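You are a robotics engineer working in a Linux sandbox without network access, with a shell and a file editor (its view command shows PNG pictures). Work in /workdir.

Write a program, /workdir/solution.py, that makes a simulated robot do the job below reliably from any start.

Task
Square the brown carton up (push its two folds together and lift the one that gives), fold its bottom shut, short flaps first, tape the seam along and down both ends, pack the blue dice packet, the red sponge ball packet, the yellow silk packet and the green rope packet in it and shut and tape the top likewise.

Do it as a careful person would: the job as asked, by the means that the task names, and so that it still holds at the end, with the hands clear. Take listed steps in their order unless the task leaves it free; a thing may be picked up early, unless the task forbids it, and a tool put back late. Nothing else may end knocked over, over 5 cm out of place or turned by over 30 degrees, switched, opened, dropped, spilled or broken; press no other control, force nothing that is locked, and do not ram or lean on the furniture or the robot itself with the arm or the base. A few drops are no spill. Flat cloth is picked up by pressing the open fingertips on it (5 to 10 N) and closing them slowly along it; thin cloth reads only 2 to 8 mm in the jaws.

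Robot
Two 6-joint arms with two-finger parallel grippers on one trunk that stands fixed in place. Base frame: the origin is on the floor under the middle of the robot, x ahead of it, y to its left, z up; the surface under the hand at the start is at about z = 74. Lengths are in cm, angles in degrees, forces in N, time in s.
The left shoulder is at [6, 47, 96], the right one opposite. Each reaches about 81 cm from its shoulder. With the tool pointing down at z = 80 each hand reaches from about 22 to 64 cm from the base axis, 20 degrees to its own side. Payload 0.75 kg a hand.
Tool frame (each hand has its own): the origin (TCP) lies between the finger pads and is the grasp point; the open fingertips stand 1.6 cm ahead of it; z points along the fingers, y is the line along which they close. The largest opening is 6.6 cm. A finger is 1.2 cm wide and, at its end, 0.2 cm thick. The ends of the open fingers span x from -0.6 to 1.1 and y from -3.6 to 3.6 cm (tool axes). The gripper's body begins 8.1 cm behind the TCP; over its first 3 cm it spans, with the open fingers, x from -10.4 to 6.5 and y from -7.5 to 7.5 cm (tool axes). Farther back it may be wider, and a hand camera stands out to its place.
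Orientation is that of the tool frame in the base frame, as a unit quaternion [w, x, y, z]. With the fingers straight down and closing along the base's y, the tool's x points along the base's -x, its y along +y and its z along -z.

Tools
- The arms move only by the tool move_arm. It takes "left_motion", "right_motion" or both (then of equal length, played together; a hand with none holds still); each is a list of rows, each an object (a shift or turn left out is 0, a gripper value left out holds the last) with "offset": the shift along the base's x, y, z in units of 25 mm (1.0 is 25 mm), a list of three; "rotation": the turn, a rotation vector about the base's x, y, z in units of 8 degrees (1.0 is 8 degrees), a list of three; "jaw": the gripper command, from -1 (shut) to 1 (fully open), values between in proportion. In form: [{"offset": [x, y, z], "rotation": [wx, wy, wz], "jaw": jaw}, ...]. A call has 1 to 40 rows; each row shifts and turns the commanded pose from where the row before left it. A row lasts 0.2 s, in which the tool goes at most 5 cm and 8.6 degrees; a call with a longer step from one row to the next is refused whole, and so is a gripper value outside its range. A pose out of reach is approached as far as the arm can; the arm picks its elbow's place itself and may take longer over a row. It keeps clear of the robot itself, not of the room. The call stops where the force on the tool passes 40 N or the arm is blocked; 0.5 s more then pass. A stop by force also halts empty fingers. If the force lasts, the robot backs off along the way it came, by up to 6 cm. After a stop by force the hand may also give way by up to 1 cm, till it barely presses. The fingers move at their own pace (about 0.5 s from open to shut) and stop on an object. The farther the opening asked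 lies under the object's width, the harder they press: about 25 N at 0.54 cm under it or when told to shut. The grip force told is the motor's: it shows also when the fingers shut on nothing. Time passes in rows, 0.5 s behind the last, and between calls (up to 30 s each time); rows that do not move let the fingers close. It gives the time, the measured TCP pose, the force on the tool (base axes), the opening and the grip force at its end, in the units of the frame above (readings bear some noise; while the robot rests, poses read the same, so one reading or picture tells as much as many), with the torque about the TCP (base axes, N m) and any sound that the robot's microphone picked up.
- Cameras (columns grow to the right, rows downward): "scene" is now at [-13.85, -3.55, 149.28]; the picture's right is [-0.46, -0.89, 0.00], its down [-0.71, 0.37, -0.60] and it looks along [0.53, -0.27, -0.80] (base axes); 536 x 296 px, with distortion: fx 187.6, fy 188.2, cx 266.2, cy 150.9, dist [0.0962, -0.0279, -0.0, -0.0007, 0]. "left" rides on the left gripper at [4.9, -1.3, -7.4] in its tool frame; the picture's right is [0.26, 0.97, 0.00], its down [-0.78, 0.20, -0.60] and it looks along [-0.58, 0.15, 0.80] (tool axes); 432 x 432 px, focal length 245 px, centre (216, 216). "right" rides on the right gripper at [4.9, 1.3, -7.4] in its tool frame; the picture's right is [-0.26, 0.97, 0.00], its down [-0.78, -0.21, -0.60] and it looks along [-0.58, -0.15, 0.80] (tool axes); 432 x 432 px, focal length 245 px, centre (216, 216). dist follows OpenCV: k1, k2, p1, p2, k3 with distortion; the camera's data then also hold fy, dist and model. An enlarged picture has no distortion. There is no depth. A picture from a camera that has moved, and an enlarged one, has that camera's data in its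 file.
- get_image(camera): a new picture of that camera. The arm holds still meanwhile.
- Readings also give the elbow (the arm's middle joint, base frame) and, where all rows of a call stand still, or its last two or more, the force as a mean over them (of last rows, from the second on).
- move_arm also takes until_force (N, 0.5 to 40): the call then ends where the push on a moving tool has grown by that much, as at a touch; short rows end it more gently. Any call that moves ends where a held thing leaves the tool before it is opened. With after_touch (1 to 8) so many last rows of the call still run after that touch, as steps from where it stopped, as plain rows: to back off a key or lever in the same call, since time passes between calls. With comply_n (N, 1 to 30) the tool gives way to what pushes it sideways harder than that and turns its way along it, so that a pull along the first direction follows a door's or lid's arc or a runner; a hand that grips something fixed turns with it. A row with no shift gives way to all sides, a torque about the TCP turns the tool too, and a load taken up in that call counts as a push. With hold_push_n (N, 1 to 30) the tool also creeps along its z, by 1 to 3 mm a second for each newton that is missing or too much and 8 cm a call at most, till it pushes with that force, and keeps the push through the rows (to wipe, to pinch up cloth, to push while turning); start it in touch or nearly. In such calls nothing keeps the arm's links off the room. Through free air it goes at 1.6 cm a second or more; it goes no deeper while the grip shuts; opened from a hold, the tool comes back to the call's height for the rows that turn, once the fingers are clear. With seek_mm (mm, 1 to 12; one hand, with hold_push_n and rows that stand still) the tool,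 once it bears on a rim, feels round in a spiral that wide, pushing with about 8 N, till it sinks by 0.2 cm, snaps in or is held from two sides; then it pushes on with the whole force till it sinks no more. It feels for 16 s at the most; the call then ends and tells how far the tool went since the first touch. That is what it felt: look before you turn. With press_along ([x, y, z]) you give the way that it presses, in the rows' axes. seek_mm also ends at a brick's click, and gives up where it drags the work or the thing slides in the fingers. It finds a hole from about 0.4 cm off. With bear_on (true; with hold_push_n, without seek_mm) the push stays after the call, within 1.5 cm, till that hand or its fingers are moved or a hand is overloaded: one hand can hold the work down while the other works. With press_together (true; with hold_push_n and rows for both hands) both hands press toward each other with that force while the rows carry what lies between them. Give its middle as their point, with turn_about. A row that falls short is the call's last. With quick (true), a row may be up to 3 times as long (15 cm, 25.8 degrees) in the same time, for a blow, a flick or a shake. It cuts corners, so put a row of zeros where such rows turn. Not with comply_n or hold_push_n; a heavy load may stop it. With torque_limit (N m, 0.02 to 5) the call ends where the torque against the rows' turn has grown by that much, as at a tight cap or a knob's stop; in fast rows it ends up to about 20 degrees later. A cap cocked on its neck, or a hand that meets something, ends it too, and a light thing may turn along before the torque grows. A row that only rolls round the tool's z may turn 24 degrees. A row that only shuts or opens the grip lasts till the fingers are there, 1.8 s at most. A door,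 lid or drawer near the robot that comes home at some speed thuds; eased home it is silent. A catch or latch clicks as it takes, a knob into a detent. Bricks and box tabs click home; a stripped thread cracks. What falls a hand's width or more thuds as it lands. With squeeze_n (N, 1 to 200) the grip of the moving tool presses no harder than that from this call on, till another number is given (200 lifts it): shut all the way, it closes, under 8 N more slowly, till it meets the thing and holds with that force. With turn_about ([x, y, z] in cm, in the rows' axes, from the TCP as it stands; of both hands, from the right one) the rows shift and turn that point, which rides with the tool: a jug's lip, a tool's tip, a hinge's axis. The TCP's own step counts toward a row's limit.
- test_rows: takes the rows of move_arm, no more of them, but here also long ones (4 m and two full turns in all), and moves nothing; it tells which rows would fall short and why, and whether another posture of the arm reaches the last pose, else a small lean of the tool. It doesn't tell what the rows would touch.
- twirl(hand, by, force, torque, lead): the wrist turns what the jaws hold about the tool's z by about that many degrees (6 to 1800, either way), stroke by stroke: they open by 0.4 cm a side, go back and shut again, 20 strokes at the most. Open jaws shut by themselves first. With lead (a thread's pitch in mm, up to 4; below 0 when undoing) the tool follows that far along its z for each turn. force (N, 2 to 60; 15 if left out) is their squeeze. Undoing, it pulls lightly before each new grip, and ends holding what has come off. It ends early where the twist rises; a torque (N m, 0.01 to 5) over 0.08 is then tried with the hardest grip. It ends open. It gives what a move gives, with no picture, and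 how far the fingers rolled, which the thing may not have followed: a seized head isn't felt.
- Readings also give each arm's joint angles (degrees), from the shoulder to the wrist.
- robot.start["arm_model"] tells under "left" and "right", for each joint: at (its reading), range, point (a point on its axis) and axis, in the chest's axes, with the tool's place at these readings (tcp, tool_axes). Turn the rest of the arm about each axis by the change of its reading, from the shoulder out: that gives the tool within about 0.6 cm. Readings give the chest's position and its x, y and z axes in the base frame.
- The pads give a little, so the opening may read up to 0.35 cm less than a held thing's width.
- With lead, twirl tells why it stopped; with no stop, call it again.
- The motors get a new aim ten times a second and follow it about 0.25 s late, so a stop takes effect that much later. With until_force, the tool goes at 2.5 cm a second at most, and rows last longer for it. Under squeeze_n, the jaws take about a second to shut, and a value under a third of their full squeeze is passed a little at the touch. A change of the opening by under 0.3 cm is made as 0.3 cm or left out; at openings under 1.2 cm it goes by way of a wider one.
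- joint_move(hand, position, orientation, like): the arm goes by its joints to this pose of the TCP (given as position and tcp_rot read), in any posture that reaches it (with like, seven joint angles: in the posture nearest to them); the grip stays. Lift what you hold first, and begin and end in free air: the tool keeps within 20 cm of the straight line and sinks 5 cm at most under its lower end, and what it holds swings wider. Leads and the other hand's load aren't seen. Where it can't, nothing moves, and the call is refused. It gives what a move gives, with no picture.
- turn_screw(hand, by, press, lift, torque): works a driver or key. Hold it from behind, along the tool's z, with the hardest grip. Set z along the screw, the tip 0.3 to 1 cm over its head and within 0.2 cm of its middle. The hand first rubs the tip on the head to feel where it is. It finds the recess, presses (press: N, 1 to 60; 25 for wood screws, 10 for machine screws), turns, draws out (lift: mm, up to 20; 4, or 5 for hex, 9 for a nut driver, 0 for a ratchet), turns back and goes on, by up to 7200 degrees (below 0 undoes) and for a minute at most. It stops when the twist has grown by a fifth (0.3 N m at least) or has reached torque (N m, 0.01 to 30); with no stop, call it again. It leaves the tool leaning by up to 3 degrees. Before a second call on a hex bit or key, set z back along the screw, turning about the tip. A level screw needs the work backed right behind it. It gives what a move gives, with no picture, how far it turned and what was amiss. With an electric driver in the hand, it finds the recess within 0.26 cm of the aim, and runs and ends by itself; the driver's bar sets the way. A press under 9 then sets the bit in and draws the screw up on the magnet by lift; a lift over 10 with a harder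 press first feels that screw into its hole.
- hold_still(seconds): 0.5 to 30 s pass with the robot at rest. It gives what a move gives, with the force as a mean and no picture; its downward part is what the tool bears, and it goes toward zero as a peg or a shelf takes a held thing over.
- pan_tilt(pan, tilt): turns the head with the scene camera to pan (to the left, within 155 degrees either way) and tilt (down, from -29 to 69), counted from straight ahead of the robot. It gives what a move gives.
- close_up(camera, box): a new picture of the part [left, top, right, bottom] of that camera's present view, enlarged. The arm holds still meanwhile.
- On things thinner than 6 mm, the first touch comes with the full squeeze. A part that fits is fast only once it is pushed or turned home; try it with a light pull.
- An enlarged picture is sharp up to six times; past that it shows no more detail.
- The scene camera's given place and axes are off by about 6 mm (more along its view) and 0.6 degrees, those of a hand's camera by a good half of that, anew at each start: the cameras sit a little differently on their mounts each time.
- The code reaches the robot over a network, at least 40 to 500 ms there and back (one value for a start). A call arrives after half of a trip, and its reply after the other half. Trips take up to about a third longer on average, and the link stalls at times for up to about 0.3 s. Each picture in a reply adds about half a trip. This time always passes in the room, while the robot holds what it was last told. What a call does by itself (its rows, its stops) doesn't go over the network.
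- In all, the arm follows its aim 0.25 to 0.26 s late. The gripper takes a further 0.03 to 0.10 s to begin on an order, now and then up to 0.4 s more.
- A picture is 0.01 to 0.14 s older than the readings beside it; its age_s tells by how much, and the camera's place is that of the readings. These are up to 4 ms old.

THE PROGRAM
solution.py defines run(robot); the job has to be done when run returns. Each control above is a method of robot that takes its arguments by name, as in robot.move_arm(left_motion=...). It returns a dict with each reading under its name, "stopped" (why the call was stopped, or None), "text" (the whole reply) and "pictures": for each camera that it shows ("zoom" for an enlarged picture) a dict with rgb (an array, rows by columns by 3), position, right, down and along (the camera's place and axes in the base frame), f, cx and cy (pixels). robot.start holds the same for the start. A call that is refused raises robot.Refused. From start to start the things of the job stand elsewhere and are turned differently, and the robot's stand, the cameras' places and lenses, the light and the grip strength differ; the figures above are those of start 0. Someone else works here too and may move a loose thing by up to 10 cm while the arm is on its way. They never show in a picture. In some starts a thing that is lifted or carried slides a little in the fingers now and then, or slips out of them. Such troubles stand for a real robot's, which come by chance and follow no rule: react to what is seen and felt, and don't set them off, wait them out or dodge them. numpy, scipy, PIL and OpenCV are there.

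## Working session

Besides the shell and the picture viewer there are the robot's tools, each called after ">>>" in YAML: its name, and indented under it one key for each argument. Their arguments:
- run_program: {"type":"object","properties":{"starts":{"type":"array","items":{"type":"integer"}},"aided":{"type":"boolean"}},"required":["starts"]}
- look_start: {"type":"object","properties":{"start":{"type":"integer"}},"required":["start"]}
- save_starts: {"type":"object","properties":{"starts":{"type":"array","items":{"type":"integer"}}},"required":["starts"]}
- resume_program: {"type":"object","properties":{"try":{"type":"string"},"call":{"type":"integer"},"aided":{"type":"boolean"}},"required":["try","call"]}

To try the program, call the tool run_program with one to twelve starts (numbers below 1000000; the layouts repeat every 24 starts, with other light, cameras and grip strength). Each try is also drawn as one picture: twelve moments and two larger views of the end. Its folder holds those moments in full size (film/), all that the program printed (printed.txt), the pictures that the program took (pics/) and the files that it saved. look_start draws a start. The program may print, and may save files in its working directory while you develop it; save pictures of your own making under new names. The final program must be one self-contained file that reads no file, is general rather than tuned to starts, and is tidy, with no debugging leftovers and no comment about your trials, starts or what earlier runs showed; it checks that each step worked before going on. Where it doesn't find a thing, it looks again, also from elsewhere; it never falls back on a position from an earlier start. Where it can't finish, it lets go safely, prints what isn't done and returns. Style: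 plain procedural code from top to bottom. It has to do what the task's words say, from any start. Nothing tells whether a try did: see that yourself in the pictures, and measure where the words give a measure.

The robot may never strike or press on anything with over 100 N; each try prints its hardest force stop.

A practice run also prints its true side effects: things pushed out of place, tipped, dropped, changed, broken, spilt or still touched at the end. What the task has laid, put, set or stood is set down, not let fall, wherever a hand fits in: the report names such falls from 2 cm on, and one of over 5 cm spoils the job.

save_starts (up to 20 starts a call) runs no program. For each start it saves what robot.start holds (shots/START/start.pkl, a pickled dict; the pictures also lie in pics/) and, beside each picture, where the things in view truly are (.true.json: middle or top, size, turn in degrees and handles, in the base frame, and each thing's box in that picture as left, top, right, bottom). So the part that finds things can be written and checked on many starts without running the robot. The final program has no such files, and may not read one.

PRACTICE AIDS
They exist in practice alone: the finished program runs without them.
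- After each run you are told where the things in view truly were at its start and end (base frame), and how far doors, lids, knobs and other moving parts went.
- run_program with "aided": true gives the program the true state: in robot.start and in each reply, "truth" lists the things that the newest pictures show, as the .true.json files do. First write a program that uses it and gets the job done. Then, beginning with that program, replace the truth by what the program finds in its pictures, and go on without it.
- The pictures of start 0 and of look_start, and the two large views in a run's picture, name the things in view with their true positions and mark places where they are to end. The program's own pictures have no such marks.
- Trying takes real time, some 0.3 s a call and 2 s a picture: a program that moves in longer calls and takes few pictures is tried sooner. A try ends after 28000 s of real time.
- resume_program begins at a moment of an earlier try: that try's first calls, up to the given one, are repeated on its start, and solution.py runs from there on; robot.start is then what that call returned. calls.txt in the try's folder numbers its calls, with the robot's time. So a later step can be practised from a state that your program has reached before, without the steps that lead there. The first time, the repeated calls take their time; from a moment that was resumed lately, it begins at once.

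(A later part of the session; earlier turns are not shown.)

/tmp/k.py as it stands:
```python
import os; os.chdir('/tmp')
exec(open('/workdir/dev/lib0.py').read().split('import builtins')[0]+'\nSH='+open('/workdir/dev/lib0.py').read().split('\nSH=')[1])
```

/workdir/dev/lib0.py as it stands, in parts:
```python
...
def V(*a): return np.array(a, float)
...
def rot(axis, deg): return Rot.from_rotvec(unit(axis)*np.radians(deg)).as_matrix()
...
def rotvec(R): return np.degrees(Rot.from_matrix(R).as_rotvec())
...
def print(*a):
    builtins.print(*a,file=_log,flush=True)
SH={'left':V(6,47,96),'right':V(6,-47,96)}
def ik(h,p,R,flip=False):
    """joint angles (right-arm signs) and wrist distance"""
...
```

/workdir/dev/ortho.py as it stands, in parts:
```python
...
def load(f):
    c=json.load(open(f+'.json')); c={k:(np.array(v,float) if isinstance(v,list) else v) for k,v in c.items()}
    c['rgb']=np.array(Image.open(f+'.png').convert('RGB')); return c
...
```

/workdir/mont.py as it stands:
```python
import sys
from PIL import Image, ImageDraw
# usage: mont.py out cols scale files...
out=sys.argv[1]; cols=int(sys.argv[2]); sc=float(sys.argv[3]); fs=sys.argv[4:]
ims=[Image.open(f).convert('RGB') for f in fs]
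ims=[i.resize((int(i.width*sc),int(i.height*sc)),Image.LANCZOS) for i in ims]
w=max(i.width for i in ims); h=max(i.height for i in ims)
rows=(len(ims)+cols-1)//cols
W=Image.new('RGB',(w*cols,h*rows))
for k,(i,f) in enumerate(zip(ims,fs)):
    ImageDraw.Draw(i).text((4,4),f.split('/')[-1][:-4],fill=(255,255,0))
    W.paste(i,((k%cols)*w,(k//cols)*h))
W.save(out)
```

>>> run_program:
  starts: [21,8,22,20]
  aided: true

```text
start 21: the program ran to its end; ended at 571 s after 217 calls; force stops 0; side effects: post dice is still touched; picture: runs/053_start21/film.png
truly, at the start (base frame, cm): brown carton middle [37.4, -4.2, 74.2], turned -88.0 degrees; blue dice packet middle [34.2, 18.6, 76.0], turned -86.0 degrees; brown carton inside top [33.0, -4.3, 81.8], turned -88.0 degrees; red sponge ball packet middle [40.6, 24.2, 76.5], turned -91.0 degrees; yellow silk packet middle [47.3, 19.4, 75.8], turned -87.0 degrees; green rope packet middle [53.5, 23.5, 76.3], turned -92.0 degrees; brown carton left bottom flap middle [28.8, -1.0, 74.8], turned to 0.0 degrees (shut 90.0, open 0.0); brown carton front bottom flap middle [28.5, -4.5, 74.2], turned to 0.0 degrees (shut 90.0, open 0.0); stock tray middle [43.7, 21.3, 74.6], turned -89.0 degrees; brown carton left wall middle [37.3, -0.7, 74.8], turned to 2.0 degrees (shut 90.0, open 0.0); brown carton back bottom flap middle [29.1, -19.5, 75.1], turned to 0.0 degrees (shut 90.0, open 0.0); brown carton back wall middle [38.0, -19.2, 75.1], turned to 178.0 degrees (shut 90.0, open 0.0); brown carton left top flap middle [45.8, -0.4, 74.8], turned to 0.0 degrees (shut 90.0, open 0.0); brown carton front top flap middle [46.3, -3.9, 74.2], turned to 0.0 degrees (shut 90.0, open 0.0); brown carton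 back top flap middle [46.8, -18.8, 75.1], turned to 0.0 degrees (shut 90.0, open 0.0); red tape gun middle [44.3, -37.6, 76.9], turned 12.0 degrees
truly, at the end (base frame, cm): blue dice packet middle [48.2, -39.2, 93.9], turned -38.0 degrees; brown carton inside top [33.0, -4.3, 81.8], turned -88.0 degrees; red sponge ball packet middle [40.7, 24.2, 76.5], turned -91.0 degrees; yellow silk packet middle [47.4, 19.3, 75.8], turned -87.0 degrees; green rope packet middle [53.5, 23.5, 76.3], turned -92.0 degrees; red tape gun middle [44.3, -37.6, 76.9], turned 12.0 degrees; brown carton right top flap middle [46.6, -22.4, 74.4], turned to -0.0 degrees (shut 90.0, open 0.0); brown carton back top flap middle [46.9, -18.9, 75.1], turned to 0.0 degrees (shut 90.0, open 0.0); brown carton back wall middle [38.0, -19.2, 75.1], turned to 178.0 degrees (shut 90.0, open 0.0); stock tray middle [43.7, 21.3, 74.6], turned -89.0 degrees; brown carton back bottom flap middle [29.1, -19.5, 75.1], turned to 0.0 degrees (shut 90.0, open 0.0); red t-shirt middle [59.4, 52.6, 79.0], its own corners (two of the hem, then the upper outer ends) [[55.1, 42.8, 74.6], [56.9, 46.0, 74.5], [63.4, 43.0, 77.4], [61.9, 43.0, 74.8]], the middle of its top edge [61.6, 58.4, 82.3], 12% lying open; brown carton front top flap middle [46.3, -3.9, 74.2], turned to 0.0 degrees (shut 90.0, open 0.0); brown carton left wall middle [37.3, -0.7, 74.8], turned to 2.0 degrees (shut 90.0, open 0.0); brown carton left bottom flap middle [28.8, -1.0, 74.8], turned to 0.0 degrees (shut 90.0, open 0.0); brown carton left top flap middle [45.8, -0.4, 74.8], turned to 0.0 degrees (shut 90.0, open 0.0)
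truly, parts that move: brown carton left bottom flap turns from 90 (shut) to 0 (open) degrees: 0 at the start, 0 to 0 on the way, 0 at the end; brown carton front bottom flap turns from 90 (shut) to 0 (open) degrees: 0 at the start, 0 to 0 on the way, 0 at the end; brown carton left wall turns from 90 (shut) to 0 (open) degrees: 2 at the start, 2 to 2 on the way, 2 at the end; brown carton back bottom flap turns from 90 (shut) to 0 (open) degrees: 0 at the start, 0 to 0 on the way, 0 at the end; brown carton back wall turns from 90 (shut) to 0 (open) degrees: 178 at the start, 178 to 178 on the way, 178 at the end; brown carton left top flap turns from 90 (shut) to 0 (open) degrees: 0 at the start, 0 to 0 on the way, 0 at the end; brown carton front top flap turns from 90 (shut) to 0 (open) degrees: 0 at the start, 0 to 0 on the way, 0 at the end; brown carton back top flap turns from 90 (shut) to 0 (open) degrees: 0 at the start, 0 to 0 on the way, 0 at the end

start 8: the program ran to its end; ended at 611 s after 217 calls; force stops 0; side effects: none; picture: runs/053_start8/film.png
truly, at the start (base frame, cm): brown carton middle [38.7, -12.8, 74.2], turned -72.0 degrees; blue dice packet middle [30.6, 15.1, 76.0], turned -94.0 degrees; brown carton inside top [34.4, -14.2, 81.8], turned -72.0 degrees; red sponge ball packet middle [37.7, 19.8, 76.5], turned -99.0 degrees; yellow silk packet middle [43.7, 14.0, 75.8], turned -95.0 degrees; green rope packet middle [50.3, 17.3, 76.3], turned -100.0 degrees; brown carton left wall middle [37.6, -9.4, 74.8], turned to 2.0 degrees (shut 90.0, open 0.0); brown carton front bottom flap middle [30.2, -15.5, 74.2], turned to 0.0 degrees (shut 90.0, open 0.0); brown carton back wall middle [43.3, -27.1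, 75.1], turned to 178.0 degrees (shut 90.0, open 0.0); brown carton left bottom flap middle [29.5, -12.1, 74.8], turned to 0.0 degrees (shut 90.0, open 0.0); stock tray middle [40.3, 16.4, 74.6], turned -97.0 degrees; brown carton back bottom flap middle [34.8, -29.8, 75.1], turned to 0.0 degrees (shut 90.0, open 0.0); brown carton front top flap middle [47.1, -10.1, 74.2], turned to 0.0 degrees (shut 90.0, open 0.0); brown carton left top flap middle [45.7, -6.8, 74.8], turned to 0.0 degrees (shut 90.0, open 0.0); brown carton back top flap middle [51.8, -24.3, 75.1], turned to 0.0 degrees (shut 90.0, open 0.0); red tape gun middle [48.2, -49.5, 76.9], turned 11.0 degrees
truly, at the end (base frame, cm): blue dice packet middle [34.0, 19.9, 76.0], turned -93.0 degrees; brown carton inside top [34.4, -14.2, 81.8], turned -72.0 degrees; red sponge ball packet middle [40.2, 18.7, 76.5], turned -99.0 degrees; yellow silk packet middle [46.2, 13.0, 75.8], turned -94.0 degrees; green rope packet middle [52.8, 16.4, 76.3], turned -99.0 degrees; red tape gun middle [48.2, -49.5, 76.9], turned 11.0 degrees; brown carton back wall middle [43.3, -27.1, 75.1], turned to 178.0 degrees (shut 90.0, open 0.0); brown carton back top flap middle [51.8, -24.3, 75.1], turned to 0.0 degrees (shut 90.0, open 0.0); brown carton back bottom flap middle [34.8, -29.8, 75.1], turned to 0.0 degrees (shut 90.0, open 0.0); stock tray middle [43.1, 15.4, 74.6], turned -96.0 degrees; red t-shirt middle [59.4, 42.7, 79.0], its own corners (two of the hem, then the upper outer ends) [[55.1, 32.8, 74.6], [56.9, 36.0, 74.5], [63.4, 33.0, 77.4], [61.9, 33.0, 74.8]], the middle of its top edge [61.6, 48.5, 82.3], 12% lying open; brown carton front bottom flap middle [30.2, -15.5, 74.2], turned to 0.0 degrees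 (shut 90.0, open 0.0); brown carton left wall middle [37.6, -9.4, 74.8], turned to 2.0 degrees (shut 90.0, open 0.0); brown carton left top flap middle [45.7, -6.8, 74.8], turned to 0.0 degrees (shut 90.0, open 0.0); brown carton left bottom flap middle [29.5, -12.1, 74.8], turned to 0.0 degrees (shut 90.0, open 0.0); washing basket middle [60.0, 43.0, 78.2], turned -180.0 degrees
truly, parts that move: brown carton left wall turns from 90 (shut) to 0 (open) degrees: 2 at the start, 2 to 2 on the way, 2 at the end; brown carton front bottom flap turns from 90 (shut) to 0 (open) degrees: 0 at the start, 0 to 0 on the way, 0 at the end; brown carton back wall turns from 90 (shut) to 0 (open) degrees: 178 at the start, 178 to 178 on the way, 178 at the end; brown carton left bottom flap turns from 90 (shut) to 0 (open) degrees: 0 at the start, 0 to 0 on the way, 0 at the end; brown carton back bottom flap turns from 90 (shut) to 0 (open) degrees: 0 at the start, 0 to 0 on the way, 0 at the end; brown carton front top flap turns from 90 (shut) to 0 (open) degrees: 0 at the start, 0 to 0 on the way, 0 at the end; brown carton left top flap turns from 90 (shut) to 0 (open) degrees: 0 at the start, 0 to 0 on the way, 0 at the end; brown carton back top flap turns from 90 (shut) to 0 (open) degrees: 0 at the start, 0 to 0 on the way, 0 at the end

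start 22: the program ran to its end; ended at 584 s after 216 calls; force stops 0; side effects: post dice is still touched; picture: runs/053_start22/film.png
truly, at the start (base frame, cm): brown carton middle [38.0, -12.0, 74.2], turned -90.0 degrees; blue dice packet middle [29.5, 15.0, 76.0], turned -87.0 degrees; brown carton inside top [33.5, -12.0, 81.8], turned -90.0 degrees; red sponge ball packet middle [36.0, 20.5, 76.5], turned -92.0 degrees; yellow silk packet middle [42.6, 15.5, 75.8], turned -88.0 degrees; green rope packet middle [48.8, 19.5, 76.3], turned -93.0 degrees; stock tray middle [39.0, 17.5, 74.6], turned -90.0 degrees; brown carton left bottom flap middle [29.5, -8.5, 74.8], turned to 0.0 degrees (shut 90.0, open 0.0); brown carton left wall middle [38.0, -8.5, 74.8], turned to 2.0 degrees (shut 90.0, open 0.0); brown carton front bottom flap middle [29.1, -12.0, 74.2], turned to 0.0 degrees (shut 90.0, open 0.0); brown carton back bottom flap middle [29.1, -27.0, 75.1], turned to 0.0 degrees (shut 90.0, open 0.0); brown carton back wall middle [38.0, -27.0, 75.1], turned to 178.0 degrees (shut 90.0, open 0.0); brown carton left top flap middle [46.5, -8.5, 74.8], turned to 0.0 degrees (shut 90.0, open 0.0); brown carton front top flap middle [46.9, -12.0, 74.2], turned to 0.0 degrees (shut 90.0, open 0.0); brown carton back top flap middle [46.9, -27.0, 75.1], turned to 0.0 degrees (shut 90.0, open 0.0); red t-shirt middle [59.4, 42.7, 79.0], its own corners (two of the hem, then the upper outer ends) [[55.1, 32.8, 74.6], [56.9, 36.0, 74.5], [63.4, 33.0, 77.4], [61.9, 33.0, 74.8]], the middle of its top edge [61.6, 48.5, 82.3], 12% lying open
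truly, at the end (base frame, cm): brown carton middle [38.0, -12.0, 74.2], turned -90.0 degrees; blue dice packet middle [47.8, -39.2, 96.6], turned -37.0 degrees; brown carton inside top [33.5, -12.0, 81.8], turned -90.0 degrees; red sponge ball packet middle [37.0, 20.5, 76.5], turned -83.0 degrees; yellow silk packet middle [42.6, 15.5, 75.8], turned -88.0 degrees; green rope packet middle [48.8, 19.5, 76.3], turned -93.0 degrees; red tape gun middle [46.0, -48.0, 76.9], turned 10.0 degrees; brown carton back top flap middle [46.9, -27.0, 75.1], turned to 0.0 degrees (shut 90.0, open 0.0); brown carton back wall middle [38.0, -27.0, 75.1], turned to 178.0 degrees (shut 90.0, open 0.0); brown carton back bottom flap middle [29.1, -27.0, 75.1], turned to 0.0 degrees (shut 90.0, open 0.0); stock tray middle [39.0, 17.5, 74.6], turned -90.0 degrees; red t-shirt middle [59.4, 42.7, 79.0], its own corners (two of the hem, then the upper outer ends) [[55.1, 32.8, 74.6], [56.9, 36.0, 74.5], [63.4, 33.0, 77.4], [61.9, 33.0, 74.8]], the middle of its top edge [61.6, 48.5, 82.3], 12% lying open; brown carton left top flap middle [46.5, -8.5, 74.8], turned to 0.0 degrees (shut 90.0, open 0.0); brown carton left wall middle [38.0, -8.5, 74.8], turned to 2.0 degrees (shut 90.0, open 0.0); washing basket middle [60.0, 43.0, 78.2], turned -180.0 degrees; carton leaflet middle [74.0, -12.0, 87.3], turned -90.0 degrees
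truly, parts that move: brown carton left bottom flap turns from 90 (shut) to 0 (open) degrees: 0 at the start, 0 to 0 on the way, 0 at the end; brown carton left wall turns from 90 (shut) to 0 (open) degrees: 2 at the start, 2 to 2 on the way, 2 at the end; brown carton front bottom flap turns from 90 (shut) to 0 (open) degrees: 0 at the start, 0 to 0 on the way, 0 at the end; brown carton back bottom flap turns from 90 (shut) to 0 (open) degrees: 0 at the start, 0 to 0 on the way, 0 at the end; brown carton back wall turns from 90 (shut) to 0 (open) degrees: 178 at the start, 178 to 178 on the way, 178 at the end; brown carton left top flap turns from 90 (shut) to 0 (open) degrees: 0 at the start, 0 to 0 on the way, 0 at the end; brown carton front top flap turns from 90 (shut) to 0 (open) degrees: 0 at the start, 0 to 0 on the way, 0 at the end; brown carton back top flap turns from 90 (shut) to 0 (open) degrees: 0 at the start, 0 to 0 on the way, 0 at the end

start 20: the program ran to its end; ended at 576 s after 218 calls; force stops 0; side effects: none; picture: runs/053_start20/film.png
truly, at the start (base frame, cm): brown carton middle [39.4, -11.6, 74.2], turned -90.0 degrees; blue dice packet middle [30.2, 11.3, 76.0], turned -87.0 degrees; brown carton inside top [34.9, -11.7, 81.8], turned -90.0 degrees; red sponge ball packet middle [36.7, 16.8, 76.5], turned -92.0 degrees; yellow silk packet middle [43.3, 11.8, 75.8], turned -88.0 degrees; green rope packet middle [49.5, 15.8, 76.3], turned -93.0 degrees; brown carton left bottom flap middle [30.9, -8.2, 74.8], turned to 0.0 degrees (shut 90.0, open 0.0); brown carton front bottom flap middle [30.5, -11.7, 74.2], turned to 0.0 degrees (shut 90.0, open 0.0); brown carton left wall middle [39.4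, -8.1, 74.8], turned to 2.0 degrees (shut 90.0, open 0.0); brown carton back bottom flap middle [30.6, -26.7, 75.1], turned to 0.0 degrees (shut 90.0, open 0.0); brown carton left top flap middle [47.9, -8.1, 74.8], turned to 0.0 degrees (shut 90.0, open 0.0); brown carton back wall middle [39.5, -26.6, 75.1], turned to 178.0 degrees (shut 90.0, open 0.0); brown carton front top flap middle [48.3, -11.6, 74.2], turned to 0.0 degrees (shut 90.0, open 0.0); brown carton back top flap middle [48.4, -26.6, 75.1], turned to 0.0 degrees (shut 90.0, open 0.0); stock tray middle [39.7, 13.8, 74.6], turned -90.0 degrees; red tape gun middle [43.1, -48.6, 76.9], turned 13.0 degrees
truly, at the end (base frame, cm): blue dice packet middle [30.2, 11.3, 76.0], turned -87.0 degrees; brown carton inside top [34.9, -11.7, 81.8], turned -90.0 degrees; red sponge ball packet middle [37.2, 10.0, 76.9], turned -54.0 degrees; yellow silk packet middle [43.4, 11.8, 75.8], turned -89.0 degrees; green rope packet middle [49.5, 15.8, 76.3], turned -93.0 degrees; red tape gun middle [43.1, -48.6, 76.9], turned 13.0 degrees; brown carton back top flap middle [48.4, -26.6, 75.1], turned to 0.0 degrees (shut 90.0, open 0.0); brown carton back wall middle [39.5, -26.6, 75.1], turned to 178.0 degrees (shut 90.0, open 0.0); brown carton back bottom flap middle [30.6, -26.7, 75.1], turned to 0.0 degrees (shut 90.0, open 0.0); stock tray middle [39.7, 13.8, 74.6], turned -90.0 degrees; red t-shirt middle [59.4, 42.6, 79.0], its own corners (two of the hem, then the upper outer ends) [[55.1, 32.8, 74.6], [56.9, 36.0, 74.5], [63.4, 33.0, 77.4], [61.9, 33.0, 74.8]], the middle of its top edge [61.6, 48.4, 82.3], 12% lying open; brown carton left top flap middle [47.9, -8.1, 74.8], turned to 0.0 degrees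 (shut 90.0, open 0.0); brown carton left wall middle [39.4, -8.1, 74.8], turned to 2.0 degrees (shut 90.0, open 0.0); washing basket middle [60.0, 43.0, 78.2], turned 180.0 degrees; brown carton front bottom flap middle [30.5, -11.7, 74.2], turned to 0.0 degrees (shut 90.0, open 0.0); brown carton left bottom flap middle [30.9, -8.2, 74.8], turned to 0.0 degrees (shut 90.0, open 0.0)
truly, parts that move: brown carton left bottom flap turns from 90 (shut) to 0 (open) degrees: 0 at the start, 0 to 0 on the way, 0 at the end; brown carton front bottom flap turns from 90 (shut) to 0 (open) degrees: 0 at the start, 0 to 0 on the way, 0 at the end; brown carton left wall turns from 90 (shut) to 0 (open) degrees: 2 at the start, 2 to 2 on the way, 2 at the end; brown carton back bottom flap turns from 90 (shut) to 0 (open) degrees: 0 at the start, 0 to 0 on the way, 0 at the end; brown carton left top flap turns from 90 (shut) to 0 (open) degrees: 0 at the start, 0 to 0 on the way, 0 at the end; brown carton back wall turns from 90 (shut) to 0 (open) degrees: 178 at the start, 178 to 178 on the way, 178 at the end; brown carton front top flap turns from 90 (shut) to 0 (open) degrees: 0 at the start, 0 to 0 on the way, 0 at the end; brown carton back top flap turns from 90 (shut) to 0 (open) degrees: 0 at the start, 0 to 0 on the way, 0 at the end
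```

```bash
cd /workdir; for s in 21 8 22 20; do echo == $s; cut -c1-200 runs/053_start$s/log.txt | tail -n +2 | head -12; done; head -1 runs/053_start8/log.txt; python3 mont.py view/a.png 4 .9 $(ls runs/053_start{21,8,22,20}/pics/*_left.png | grep -v /000_)  $(ls runs/053_start{21,8,22,20}/pics/*_right.png | grep -v /000_)
```

```text
== 21
[12] jaw left -1 t=15.2 | l p[34.2 18.3 76.3] e[-0.3  0.1  0.7] a1.3 F[-8.9  9.  15.7] g4.09
[109]  t=271.1 | l p[38.6 -9.4 79.2] e[ 0.7 -1.1  1.5] a2.3 F[ 2.2 -2.  10.5] g4.03
[110] jaw left 1 t=272.7 | l p[38.1 -8.9 77.6] e[ 0.2 -0.5 -0.1] a0.6 F[ 1.5 -2.6  3.2] g6.61
[111]  t=274.1 | l p[37.9 -8.7 86.9] e[-0.  -0.3 -2.8] a2.3 F[ 1.2 -2.  -7.7] g6.61
[124] jaw right -1 t=289.9 | r p[ 38.1 -10.3  76.9] e[-0.4 -0.4  0.1] a1.0 F[-4.9 -5.7  2.6] g4.0
== 8
[12] jaw left -1 t=17.2 | l p[30.  14.2 76.9] e[-0.9 -0.7  1.5] a1.4 F[-10.9   8.4  25.6] g0.0
[109]  t=289.0 | l p[37.9 -8.9 77.4] e[ 0.  -0.4 -0.2] a1.2 F[-2.1  3.6  3.6] g0.0
[110] jaw left 1 t=291.3 | l p[37.9 -8.9 77.4] e[ 0.  -0.4 -0.2] a1.2 F[-1.9  0.9  0. ] g6.59
[111]  t=292.9 | l p[37.7 -8.7 87. ] e[-0.1 -0.3 -2.6] a2.7 F[ 0.5 -1.3 -6.4] g6.59
     >>[115] right hand out of reach, approached as far as the arm can: row 14 (row 14: the arm is stretched; short by 1.1 cm and 1.0 degrees)
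     >>[116] right hand out of reach, approached as far as the arm can: row 1 (row 1: the arm is stretched; short by 2.6 cm and 2.0 degrees)
     >>[117] right hand out of reach, approached as far as the arm can: row 1 (row 1: the arm is stretched; short by 2.9 cm and 2.0 degrees)
     >>[118] right hand out of reach, approached as far as the arm can: row 1 (row 1: the arm is stretched; short by 2.8 cm and 2.0 degrees)
     >>[119] right hand out of reach, approached as far as the arm can: row 1 (row 1: the arm is stretched; short by 0.9 cm and 1.0 degrees)
     >>[120] right hand out of reach, approached as far as the arm can: row 1 (row 1: the arm is stretched; short by 0.8 cm and 0.0 degrees)
     >>[121] right hand out of reach, approached as far as the arm can: row 1 (row 1: the arm is stretched; short by 0.8 cm and 0.0 degrees)
     >>[122] right hand out of reach, approached as far as the arm can: row 1 (row 1: the arm is stretched; short by 0.8 cm and 0.0 degrees)
== 22
[12] jaw left -1 t=15.9 | l p[29.7 15.  76.5] e[0.  0.1 1. ] a1.2 F[-5.6  8.4 14.2] g4.03
[108]  t=276.9 | l p[38.3 -9.2 78.7] e[ 0.3 -0.8  0.8] a1.2 F[-1.4  4.8  9.3] g4.07
[109] jaw left 1 t=278.6 | l p[38.2 -9.  78. ] e[ 0.2 -0.5  0.1] a0.8 F[ 0.5 -0.4  5.1] g6.59
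[110]  t=280.0 | l p[38.1 -8.5 87.3] e[ 0.2 -0.  -2.6] a2.2 F[ 1.1 -2.2 -6.3] g6.61
[123] jaw right -1 t=297.0 | r p[39.  -9.7 76.6] e[-0.3 -0.5  0.2] a0.9 F[-8.2 -8.8  2.7] g4.05
== 20
[13] jaw left -1 t=16.3 | l p[36.6 16.9 76.6] e[-0.4  0.4  0.3] a1.5 F[-3.   2.   3.1] g0.0
[110]  t=273.8 | l p[38.  -8.9 77.5] e[ 0.3 -0.3  0.1] a1.0 F[-1.   1.4  3.6] g0.0
[111] jaw left 1 t=275.6 | l p[38.1 -8.9 77.4] e[ 0.4 -0.3  0.1] a0.9 F[ 1.5 -1.4  3.5] g6.58
[112]  t=277.0 | l p[37.8 -8.6 86.8] e[ 0.   0.1 -2.5] a2.4 F[ 1.7 -3.1 -6.5] g6.58
     >>[116] right hand out of reach, approached as far as the arm can: row 16 (row 16: the arm is stretched; short by 0.6 cm and 1.0 degrees)
     >>[117] right hand out of reach, approached as far as the arm can: row 1 (row 1: the arm is stretched; short by 2.7 cm and 3.0 degrees)
     >>[118] right hand out of reach, approached as far as the arm can: row 1 (row 1: the arm is stretched; short by 2.5 cm and 2.0 degrees)
     >>[119] right hand out of reach, approached as far as the arm can: row 1 (row 1: joint 2 at its end (1 is at the shoulder); short by 2.4 cm and 2.0 degrees)
     >>[120] right hand out of reach, approached as far as the arm can: row 2 (row 2: the arm is stretched; short by 1.0 cm and 1.0 degrees)
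     >>[121] right hand out of reach, approached as far as the arm can: row 1 (row 1: the arm is stretched; short by 0.7 cm and 0.0 degrees)
     >>[122] right hand out of reach, approached as far as the arm can: row 1 (row 1: the arm is stretched; short by 0.6 cm and 0.0 degrees)
     >>[123] right hand out of reach, approached as far as the arm can: row 2 (row 2: joint 2 at its end (1 is at the shoulder); short by 1.0 cm and 1.0 degrees)
['stopped', 'text', 'time_s', 'left_position', 'left_tcp_rot', 'left_wrist_force', 'left_torque', 'left_finger_gap', 'left_finger_force', 'left_joint angles', 'left_elbow', 'right_position', 'right_tcp_rot', 'right_wrist_force', 'right_torque', 'right_finger_gap', 'right_finger_force', 'right_joint angles', 'right_elbow', 'chest position', 'chest axes', 'head pan, tilt', 'truth', 'pictures', 'arm_model']
```

View /workdir/view/a.png

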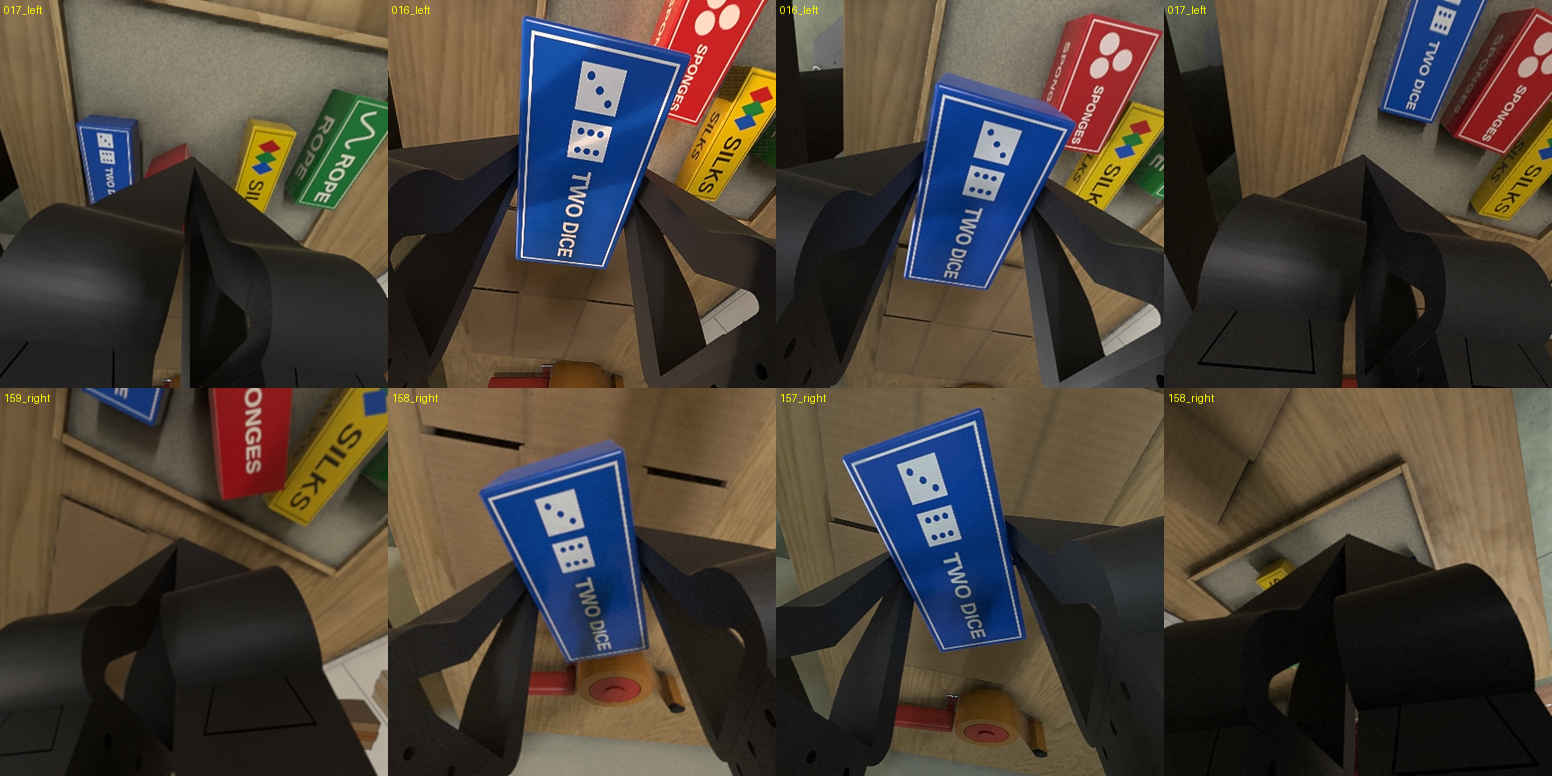

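```bash
cd /workdir; cat > /tmp/c1.py <<'EOF'
exec(open('/tmp/k.py').read())
from scipy.optimize import least_squares
np.set_printoptions(precision=2,suppress=True)
def fk(h,q):
    q0,q1,q3,q4,q5,q6=q; A=rot(Z,q0); B=A@rot([0,1,0],q1); C=A@rot([0,1,0],q1+q3); D=C@rot(Z,q4); E=D@rot([0,1,0],q5); F=E@rot(Z,q6)
    s=SH[h]; e=s+B@V(5.96,0,30); w=e+C@V(0,0,30); p=w+E[:,2]*19.97
    return p,F,[Z,A[:,1],A[:,1],C[:,2],D[:,1],E[:,2]],[s,s,e,w,w,w]
if __name__=='__main__':
  for st in (21,22):
    out,am=pickle.load(open(f'/workdir/runs/053_start{st}/cal.pkl','rb'))
    for h in ('left','right'):
        D=[d for d in out if d['h']==h and not d['bad']]
        c=np.array([d['T']['centre'] for d in D]); p=np.array([d['p'] for d in D]); R=np.array([d['R'] for d in D])
        print(st,h,len(D),'fk',np.abs([fk(h,d['q'])[0]-d['p'] for d in D]).max(0),max(np.linalg.norm(rotvec(fk(h,d['q'])[1]@d['R'].T)) for d in D))
        loc=np.einsum('nji,nj->ni',R,c-p); print(' in tool mean',loc.mean(0),'sd',loc.std(0))
        def res(x): return (p+R@x[:3]+x[3:6]-c).ravel()
        s=least_squares(res,np.zeros(6)); print(' const',s.x,'rms',s.fun.reshape(-1,3).std(0))
        def res(x): 
            o=[]
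            for d in D:
                P,Q,_,_=fk(h,d['q']+x[3:9]); P0=fk(h,d['q'])[0]; o.append(d['p']-P0+P+Q@x[:3]-d['T']['centre'])
            return np.r_[np.ravel(o),x[3:9]*.02]
        s=least_squares(res,np.zeros(9)); print(' offs',s.x,'rms',s.fun[:-6].reshape(-1,3).std(0),np.abs(s.fun).max())
        def gt(d):
            P,Q,ax,pt=fk(h,d['q']); m=[(pt[1]*.5+pt[2]*.5,1.2),(pt[2]*.5+pt[3]*.5,.9),(pt[3]+Q[:,2]*9,1.0)]
            return np.array([sum(a@np.cross(c-o,-Z*mm*.098) for k,(c,mm) in enumerate(m) if k>=(0,0,1,2,2,2)[j]) for j,(a,o) in enumerate(zip(ax,pt))])
        G=[gt(d) for d in D]
        def res(x): 
            o=[]
            for d,g in zip(D,G):
                P,Q,_,_=fk(h,d['q']+x[3:9]+x[9:15]*g+x[15:21]*np.tanh(g/.1)); P0=fk(h,d['q'])[0]; o.append(d['p']-P0+P+Q@x[:3]-d['T']['centre'])
            return np.r_[np.ravel(o),x[3:]*.02]
        s=least_squares(res,np.zeros(21)); print(' flex',s.x[:3],s.x[3:9],s.x[9:15],s.x[15:],'rms',s.fun[:-18].reshape(-1,3).std(0),np.abs(s.fun).max())
EOF
python3 /tmp/c1.py
```

```text
21 left 90 fk [0.07 0.07 0.07] 0.24807195986642513
 in tool mean [ 0.64 -0.15  0.62] sd [0.48 0.62 0.44]
 const [ 0.64  0.06  0.45 -0.32 -0.47 -0.06] rms [0.41 0.42 0.45]
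 offs [ 0.65  0.01  0.46 -1.31  0.51 -0.78  3.47  0.4  -0.  ] rms [0.1  0.12 0.18] 0.42859542459389477
 flex [0.64 0.01 0.53] [-1.32  0.12 -0.4   3.43  0.32 -0.  ] [ 0.    0.01  0.02 -0.31  0.43  0.  ] [-0.    0.12 -0.4   0.31 -0.09  0.  ] rms [0.1  0.12 0.18] 0.4020653886934298
21 right 90 fk [0.05 0.06 0.07] 0.22819286284931364
 in tool mean [-0.08 -0.02  1.86] sd [0.19 0.12 0.7 ]
 const [-0.11 -0.02  1.62 -0.05  0.15 -0.25] rms [0.18 0.2  0.66]
 offs [-0.11 -0.02  1.85  0.15 -0.64  0.98  0.09 -1.46 -0.  ] rms [0.17 0.19 0.65] 1.613769074298645
 flex [-0.11 -0.02  2.15] [ 0.09 -1.46  0.1   0.18 -2.75  0.  ] [-0.    0.15  0.48  0.72 -0.77 -0.  ] [-0.   -1.46  0.1  -0.12  0.26  0.  ] rms [0.17 0.2  0.62] 1.6056764878678678
22 left 90 fk [0.06 0.06 0.08] 0.25406646744493505
 in tool mean [-0.53  0.06  0.75] sd [0.47 0.42 0.19]
 const [-0.6   0.01  0.71 -0.03  0.18 -0.15] rms [0.35 0.3  0.42]
 offs [-0.62  0.01  0.3  -0.45  1.16 -1.16  2.46  1.76  0.  ] rms [0.08 0.11 0.13] 0.353047889811819
 flex [-0.62  0.01  0.3 ] [-0.46  0.57 -0.66  2.48  1.72 -0.  ] [-0.   -0.    0.05 -0.28  0.25  0.  ] [ 0.    0.57 -0.66  0.09 -0.15  0.  ] rms [0.08 0.11 0.13] 0.33819957880348284
22 right 90 fk [0.06 0.06 0.07] 0.21994978807364315
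 in tool mean [ 0.17 -0.19  0.14] sd [0.45 0.54 0.49]
 const [ 0.22 -0.18  0.6   0.04 -0.32  0.47] rms [0.4  0.47 0.5 ]
 offs [ 0.27 -0.03  0.44 -1.75 -0.04 -0.33  3.94  1.24  0.  ] rms [0.16 0.09 0.1 ] 0.33710305059432244
 flex [ 0.26 -0.03  0.4 ] [-1.73  0.23 -0.42  3.91  1.43 -0.  ] [-0.   -0.05  0.09  0.14  0.29 -0.  ] [ 0.    0.23 -0.42 -0.04 -0.03  0.  ] rms [0.15 0.1  0.09] 0.36689436251423047
```

```bash
cd /workdir; cat > /tmp/c2.py <<'EOF'
exec(open('/tmp/c1.py').read().split("if __name__")[0])
import matplotlib; matplotlib.use('Agg'); import matplotlib.pyplot as plt
fig,ax=plt.subplots(4,6,figsize=(20,12))
for i,st in enumerate((21,22,8,20)):
    out,am=pickle.load(open(f'/workdir/runs/053_start{st}/cal.pkl','rb'))
    for h,col in (('left','r'),('right','b')):
        D=[d for d in out if d['h']==h]
        qc=np.array([ik(h,d['cp'],d['cR'])[0] for d in D]); qm=np.array([d['q'] for d in D]); ok=np.array([not d['bad'] for d in D]); ok[0]=False
        dq=qm-qc; mv=np.vstack([np.zeros(6),np.diff(qc,axis=0)]); sg=np.sign(mv)
        def gt(q):
            P,Q,a,pt=fk(h,q); f=lambda j,v: a[j]@np.cross(v,-Z)
            return [[0,0,0],[f(1,pt[2]-pt[1])/30,f(1,pt[3]-pt[2])/30,f(1,Q[:,2])],[0,f(2,pt[3]-pt[2])/30,f(2,Q[:,2])],[0,f(3,Q[:,0]),f(3,Q[:,2])],[0,f(4,Q[:,0]),f(4,Q[:,2])],[0,f(5,Q[:,0]),0]]
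        G=np.array([gt(q) for q in qm]); s=f'{st} {h}'
        for j in range(6):
            m=ok&(np.abs(mv[:,j])>3)
            A=np.column_stack([sg[:,j],G[:,j],np.ones(len(D))]); x=np.linalg.lstsq(A[m],dq[m,j],rcond=None)[0]; r=dq[:,j]-A@x
            s+=f'\n   j{j} {x} mad {1.5*np.median(np.abs(r[m])):.2f}'
            ax[i,j].plot(np.clip(mv[ok,j],-8,8),(dq[:,j]-A[:,1:]@x[1:])[ok],col+'.')
        print(s)
plt.tight_layout(); plt.savefig('/workdir/view/a.png',dpi=70)
EOF
python3 /tmp/c2.py
```

```text
Traceback (most recent call last):
  File "/tmp/c2.py", line 2, in <module>
    import matplotlib; matplotlib.use('Agg'); import matplotlib.pyplot as plt
    ^^^^^^^^^^^^^^^^^
ModuleNotFoundError: No module named 'matplotlib'
```

```bash
cd /workdir; sed -i '/matplotlib/d;/plt\./d;/ax\[i,j\]/d' /tmp/c2.py; python3 /tmp/c2.py
```

```text
21 left
   j0 [-0.24  0.    0.    0.    0.09] mad 0.29
   j1 [-0.75  1.51  4.28  0.13 -3.33] mad 0.64
   j2 [-0.36  0.   -4.9  -0.13  3.24] mad 0.90
   j3 [-0.42 -0.    1.7   1.45 -0.34] mad 0.88
   j4 [ 0.24 -0.    1.02  1.55  0.7 ] mad 0.97
   j5 [ 0.03 -0.   -1.24  0.    0.03] mad 1.35
21 right
   j0 [-0.17  0.    0.    0.   -0.07] mad 0.53
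   j1 [-0.59  1.08  0.92 -1.68 -0.82] mad 0.90
   j2 [-0.22 -0.    0.95  1.79 -1.19] mad 1.42
   j3 [-0.43 -0.    0.65  1.1   0.12] mad 0.93
   j4 [-0.16  0.    0.82 -0.47  0.8 ] mad 1.41
   j5 [-0.19 -0.   -2.3   0.    0.14] mad 1.06
22 left
   j0 [-0.26  0.    0.    0.    0.12] mad 0.35
   j1 [-0.78  1.65  5.35  0.15 -4.47] mad 0.57
   j2 [-0.36  0.   -5.46 -0.12  3.61] mad 0.97
   j3 [-0.5  -0.    1.69  1.59 -0.38] mad 1.23
   j4 [ 0.37 -0.    0.99  1.75  0.78] mad 1.09
   j5 [-0.08  0.   -1.45  0.    0.17] mad 1.52
22 right
   j0 [-0.21  0.    0.    0.   -0.02] mad 0.45
   j1 [-0.57  1.11  0.68 -1.48 -0.62] mad 0.96
   j2 [-0.19  0.    0.65  1.55 -0.73] mad 1.11
   j3 [-0.41  0.    0.63  1.04  0.03] mad 0.78
   j4 [-0.1  -0.    0.72 -0.33  0.74] mad 1.21
   j5 [-0.17  0.   -2.16  0.    0.03] mad 0.99
8 left
   j0 [-0.26  0.    0.    0.   -0.06] mad 0.38
   j1 [-0.74  1.82  6.    0.18 -5.29] mad 0.58
   j2 [-0.33 -0.   -5.77 -0.18  3.95] mad 1.18
   j3 [-0.5   0.    1.59  1.9  -0.4 ] mad 1.30
   j4 [ 0.38 -0.    0.76  1.76  0.73] mad 1.20
   j5 [-0.04  0.   -1.29  0.   -0.02] mad 1.49
8 right
   j0 [-0.13  0.    0.    0.    0.28] mad 0.76
   j1 [-0.68  0.86  6.75 -0.99 -6.6 ] mad 0.91
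   j2 [-0.44  0.   -8.27  0.65  5.88] mad 1.49
   j3 [-0.04  0.    2.26  0.66  0.06] mad 0.63
   j4 [ 0.07 -0.    2.7   3.69  2.78] mad 0.80
   j5 [ 0.27  0.   -2.23  0.    0.18] mad 1.18
20 left
   j0 [-0.27  0.    0.    0.    0.14] mad 0.43
   j1 [-0.75  1.8   5.79 -0.   -5.15] mad 0.47
   j2 [-0.31 -0.   -5.63  0.19  3.67] mad 1.17
   j3 [-0.6   0.    1.36  1.89 -0.51] mad 1.59
   j4 [0.42 0.   0.48 1.61 0.86] mad 1.07
   j5 [-0.22  0.   -1.32  0.    0.23] mad 1.61
20 right
   j0 [-0.32  0.    0.    0.    0.29] mad 0.90
   j1 [-0.56  2.39  5.75 -0.96 -6.09] mad 1.22
   j2 [ 0.09  0.   -3.87  1.11  1.55] mad 1.77
   j3 [-0.87  0.   -1.22  1.9   0.28] mad 1.81
   j4 [-0.08 -0.   -1.07  0.26  2.37] mad 2.47
   j5 [-0.91 -0.   -5.3   0.    0.28] mad 2.48
```

```bash
cd /workdir; cat > /tmp/c3.py <<'EOF'
exec(open('/tmp/c1.py').read().split("if __name__")[0])
np.set_printoptions(precision=1,suppress=True,sign=' ',floatmode='fixed')
out,am=pickle.load(open(f'/workdir/runs/053_start22/cal.pkl','rb'))
D=[d for d in out if d['h']=='left']
qc=np.array([ik('left',d['cp'],d['cR'])[0] for d in D]); qm=np.array([d['q'] for d in D])
for i in list(range(0,24))+list(range(76,90)):
    print(i,D[i]['bad'],qm[i].round().astype(int),'dq',qm[i]-qc[i],'mv',(qc[i]-qc[i-1]) if i%2 else '', 'e',D[i]['p']-D[i]['cp'],rotvec(D[i]['R']@D[i]['cR'].T))
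EOF
python3 /tmp/c3.py
```

```text
0 False [-50  32  78  -1  71  30] dq [ 0.2  0.1 -0.0 -1.1  1.0  0.9] mv  e [-0.3  0.1 -0.0] [ 0.0  1.5 -0.1]
1 False [-53  32  77  -1  72  27] dq [ 0.5  0.1  0.1 -1.1  0.8  1.1] mv [-3.8  0.0 -1.5  0.0  1.5 -3.8] e [-0.1  0.3 -0.1] [ 0.0  1.3 -0.1]
2 False [ -48   41   62  -23   33 -148] dq [-0.4  0.6 -1.2  4.1  2.1 -4.1] mv  e [-0.1  0.2 -0.6] [ 2.2  1.0  0.5]
3 False [ -47   41   64  -25   33 -146] dq [-0.4  2.4 -1.8  4.6  2.0 -4.5] mv [ 1.2 -1.8  3.0 -2.4 -0.5  3.1] e [-0.0  0.0 -2.2] [ 3.2  1.7  0.5]
4 False [-38  26  82  -1  73  50] dq [ 0.5  2.0 -1.4 -1.2  1.4  0.8] mv  e [ 0.1 -0.0 -0.9] [ 0.3  2.3  0.1]
5 False [-35  33  68  -1  80  52] dq [ 0.5  0.6 -0.7 -1.1  1.3  0.7] mv [  2.6   8.1 -14.6   0.0   6.5   2.6] e [-0.1  0.1 -0.2] [-0.3  1.5  0.1]
6 False [-51  -9 128 -17  28 -63] dq [ 0.3  0.7 -0.5  0.6  0.5 -0.5] mv  e [ 0.2  0.1 -0.2] [ 0.7  0.2  0.3]
7 False [-51  -8 134 -22  21 -58] dq [-0.2 -0.6 -0.5  2.2  0.7 -2.6] mv [ 0.4  1.7  5.8 -6.3 -6.9  7.1] e [ 0.1 -0.0  0.5] [-0.0 -0.3  0.5]
8 False [-31  20 103 -65  43  97] dq [ 0.5  0.6 -0.5  0.7  1.7 -0.7] mv  e [-0.1  0.1 -0.3] [ 0.1  1.4 -0.8]
9 False [-31  20 100 -62  45  93] dq [ 0.4  1.1 -0.5  0.2  1.6 -0.4] mv [ 0.4 -0.6 -2.9  3.5  1.8 -4.4] e [-0.1  0.1 -0.7] [ 0.1  1.9 -0.6]
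10 False [-49  -3 120  -2  44   4] dq [ 0.9  0.9 -0.7 -1.3  0.6  1.6] mv  e [ 0.4  0.0 -0.2] [ 0.1  0.9  0.1]
11 False [-46  -3 116  -4  47   8] dq [ 0.6 -0.1  0.1 -0.9  0.5  1.2] mv [ 3.4  1.3 -4.3 -1.5  3.1  4.2] e [-0.0  0.3  0.0] [-0.1  0.5 -0.1]
12 False [-22  15 109 -65  73 118] dq [ 0.2  0.7 -1.0  0.5  1.4 -1.3] mv  e [ 0.0  0.1 -0.0] [ 0.3  1.5 -0.5]
13 False [-22  15 109 -66  73 118] dq [ 0.6  1.3 -1.3  0.6  1.7 -0.9] mv [-0.6 -0.6  0.3 -0.2 -0.3 -0.5] e [ 0.3  0.2 -0.3] [ 0.2  1.7 -0.5]
14 False [-58  14  85   0  80 -40] dq [ 0.4 -0.1 -0.2 -0.3  0.0  0.4] mv  e [ 0.2  0.1  0.2] [-0.2  0.0  0.1]
15 False [-56  14  87   0  79 -39] dq [ 0.2  0.5 -0.8 -0.3  0.4  0.1] mv [ 1.3 -0.6  2.0  0.0 -1.4  1.3] e [ 0.1 -0.2  0.0] [-0.1  0.2  0.2]
16 False [ -47   34   54  -14   80 -128] dq [-0.4  1.2 -1.7  1.3  1.5 -0.8] mv  e [ 0.1 -0.0 -0.3] [ 1.6 -0.1  0.1]
17 False [ -46   35   53  -14   80 -128] dq [-0.4  1.2 -1.9  1.4  1.7 -1.1] mv [ 0.6  0.9 -0.6 -0.1 -0.1  0.7] e [ 0.1 -0.0 -0.3] [ 1.6 -0.0  0.2]
18 False [-61  31  77 -18  43 122] dq [ 0.5  2.1 -3.1  0.5  3.7 -0.5] mv  e [ 0.4 -0.1 -0.6] [ 2.2  1.4 -0.4]
19 False [-62  32  73 -17  45 120] dq [ 0.5  1.5 -2.7 -0.0  3.4 -0.1] mv [-0.6  1.5 -4.4  1.5  2.6 -2.2] e [ 0.3  0.0 -0.3] [ 1.7  1.4 -0.4]
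20 False [-31  13  89 -18  68 -30] dq [-0.1  1.7 -0.5 -0.3 -0.1 -0.1] mv  e [ 0.2 -0.3 -1.0] [ 0.3  1.0  0.3]
21 False [-30  14  87 -18  69 -29] dq [-0.1  0.4 -0.3 -0.1 -0.1 -0.3] mv [ 1.9  2.2 -3.0 -0.2  1.3  1.6] e [ 0.1 -0.2 -0.1] [ 0.1  0.1  0.3]
22 False [-58  16  91  12  40 -22] dq [ 0.6  0.6 -0.4 -1.4  0.2  1.6] mv  e [ 0.2  0.1 -0.4] [ 0.2  0.7 -0.4]
23 False [-60  16  89  13  42 -24] dq [ 0.4  0.6 -0.2 -1.4 -0.3  1.5] mv [-2.1  0.1 -2.2  1.1  2.5 -2.2] e [ 0.1 -0.1 -0.4] [-0.1  0.6 -0.5]
76 False [-43  34  58  -4  68  11] dq [ 0.3  1.4 -1.7 -1.0  1.0  0.9] mv  e [ 0.3 -0.2 -0.3] [-0.3  0.8 -0.4]
77 False [-40  39  48  -5  74  13] dq [ 0.3  1.7 -2.7 -1.0  1.6  0.4] mv [ 2.9  3.9 -9.5 -0.9  5.8  2.7] e [ 0.3 -0.2 -0.3] [-0.2  1.1 -0.2]
78 False [ -67    9  131  115   32 -137] dq [ 0.7  0.8 -0.8  1.0 -1.1 -0.0] mv  e [ 0.3 -0.4 -0.3] [ 0.3  0.3 -0.7]
79 False [ -68    7  130  107   32 -130] dq [ 0.6  1.3 -0.0  1.2 -0.8 -0.3] mv [-1.6 -1.9 -1.9 -7.5 -0.3  7.4] e [ 0.1  0.0 -1.0] [ 1.2  0.5 -0.6]
80 False [-64   7 132 117  27  45] dq [-0.6  0.8 -2.3 -6.7 -1.2  6.5] mv  e [ 0.1 -0.6 -0.1] [ 1.4  1.0  0.6]
81 False [-67   8 132 116  29  45] dq [-0.4  0.3 -1.5 -5.9 -1.1  6.3] mv [-2.7  1.7 -0.7 -2.3  2.0  0.3] e [ 0.0 -0.2 -0.1] [ 1.9  0.8  0.4]
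82 False [-57  23  77  -1  80 -12] dq [-0.0  0.9 -1.1 -0.6  0.2  0.7] mv  e [ 0.1 -0.5 -0.1] [-0.4  0.4 -0.6]
83 False [-57  23  78  -1  78 -12] dq [ 0.4  0.8 -1.6 -0.6  0.6  0.9] mv [-0.6  0.0  2.2  0.0 -2.2 -0.6] e [ 0.4 -0.4  0.2] [-0.5  0.2 -0.3]
84 False [-34  34  93 -72  59 -63] dq [-0.8  0.0 -0.4  1.3 -1.2 -1.6] mv  e [-0.1 -0.4 -0.3] [ 1.5 -0.3  0.2]
85 False [-32  33  97 -72  60 -61] dq [-0.7  1.7 -1.2  1.2 -1.3 -1.9] mv [ 1.8 -2.7  4.9 -0.3  0.7  2.9] e [ 0.1 -0.4 -1.3] [ 2.0  0.7  0.4]
86 False [-49  46  52 -32  66  65] dq [ 0.3  2.8 -4.4 -0.3  2.9 -1.1] mv  e [ 0.3 -0.4 -0.4] [ 0.5  1.5 -0.2]
87 False [-48  47  52 -33  65  67] dq [ 0.1  3.0 -5.3  0.3  3.4 -1.3] mv [ 1.4  1.5  1.1 -1.1 -1.5  2.8] e [ 0.3 -0.5 -0.3] [ 0.5  1.2 -0.6]
88 False [-41  38  57 -14  72  42] dq [ 0.1  4.3 -4.0 -1.0  2.5  0.1] mv  e [ 0.2 -0.6 -2.0] [ 0.9  2.8 -0.5]
89 False [-41  36  61 -14  70  43] dq [ 0.0  4.1 -4.1 -0.7  2.8 -0.1] mv [ 0.7 -1.6  3.9 -0.4 -2.1  1.3] e [ 0.2 -0.6 -1.7] [ 1.2  2.7 -0.5]
```

```bash
cd /workdir; python3 mont.py view/a.png 4 .75 $(for s in $(seq 0 23); do echo shots/$s/pics/000_scene.png; done)
```

```text
(no output)
```

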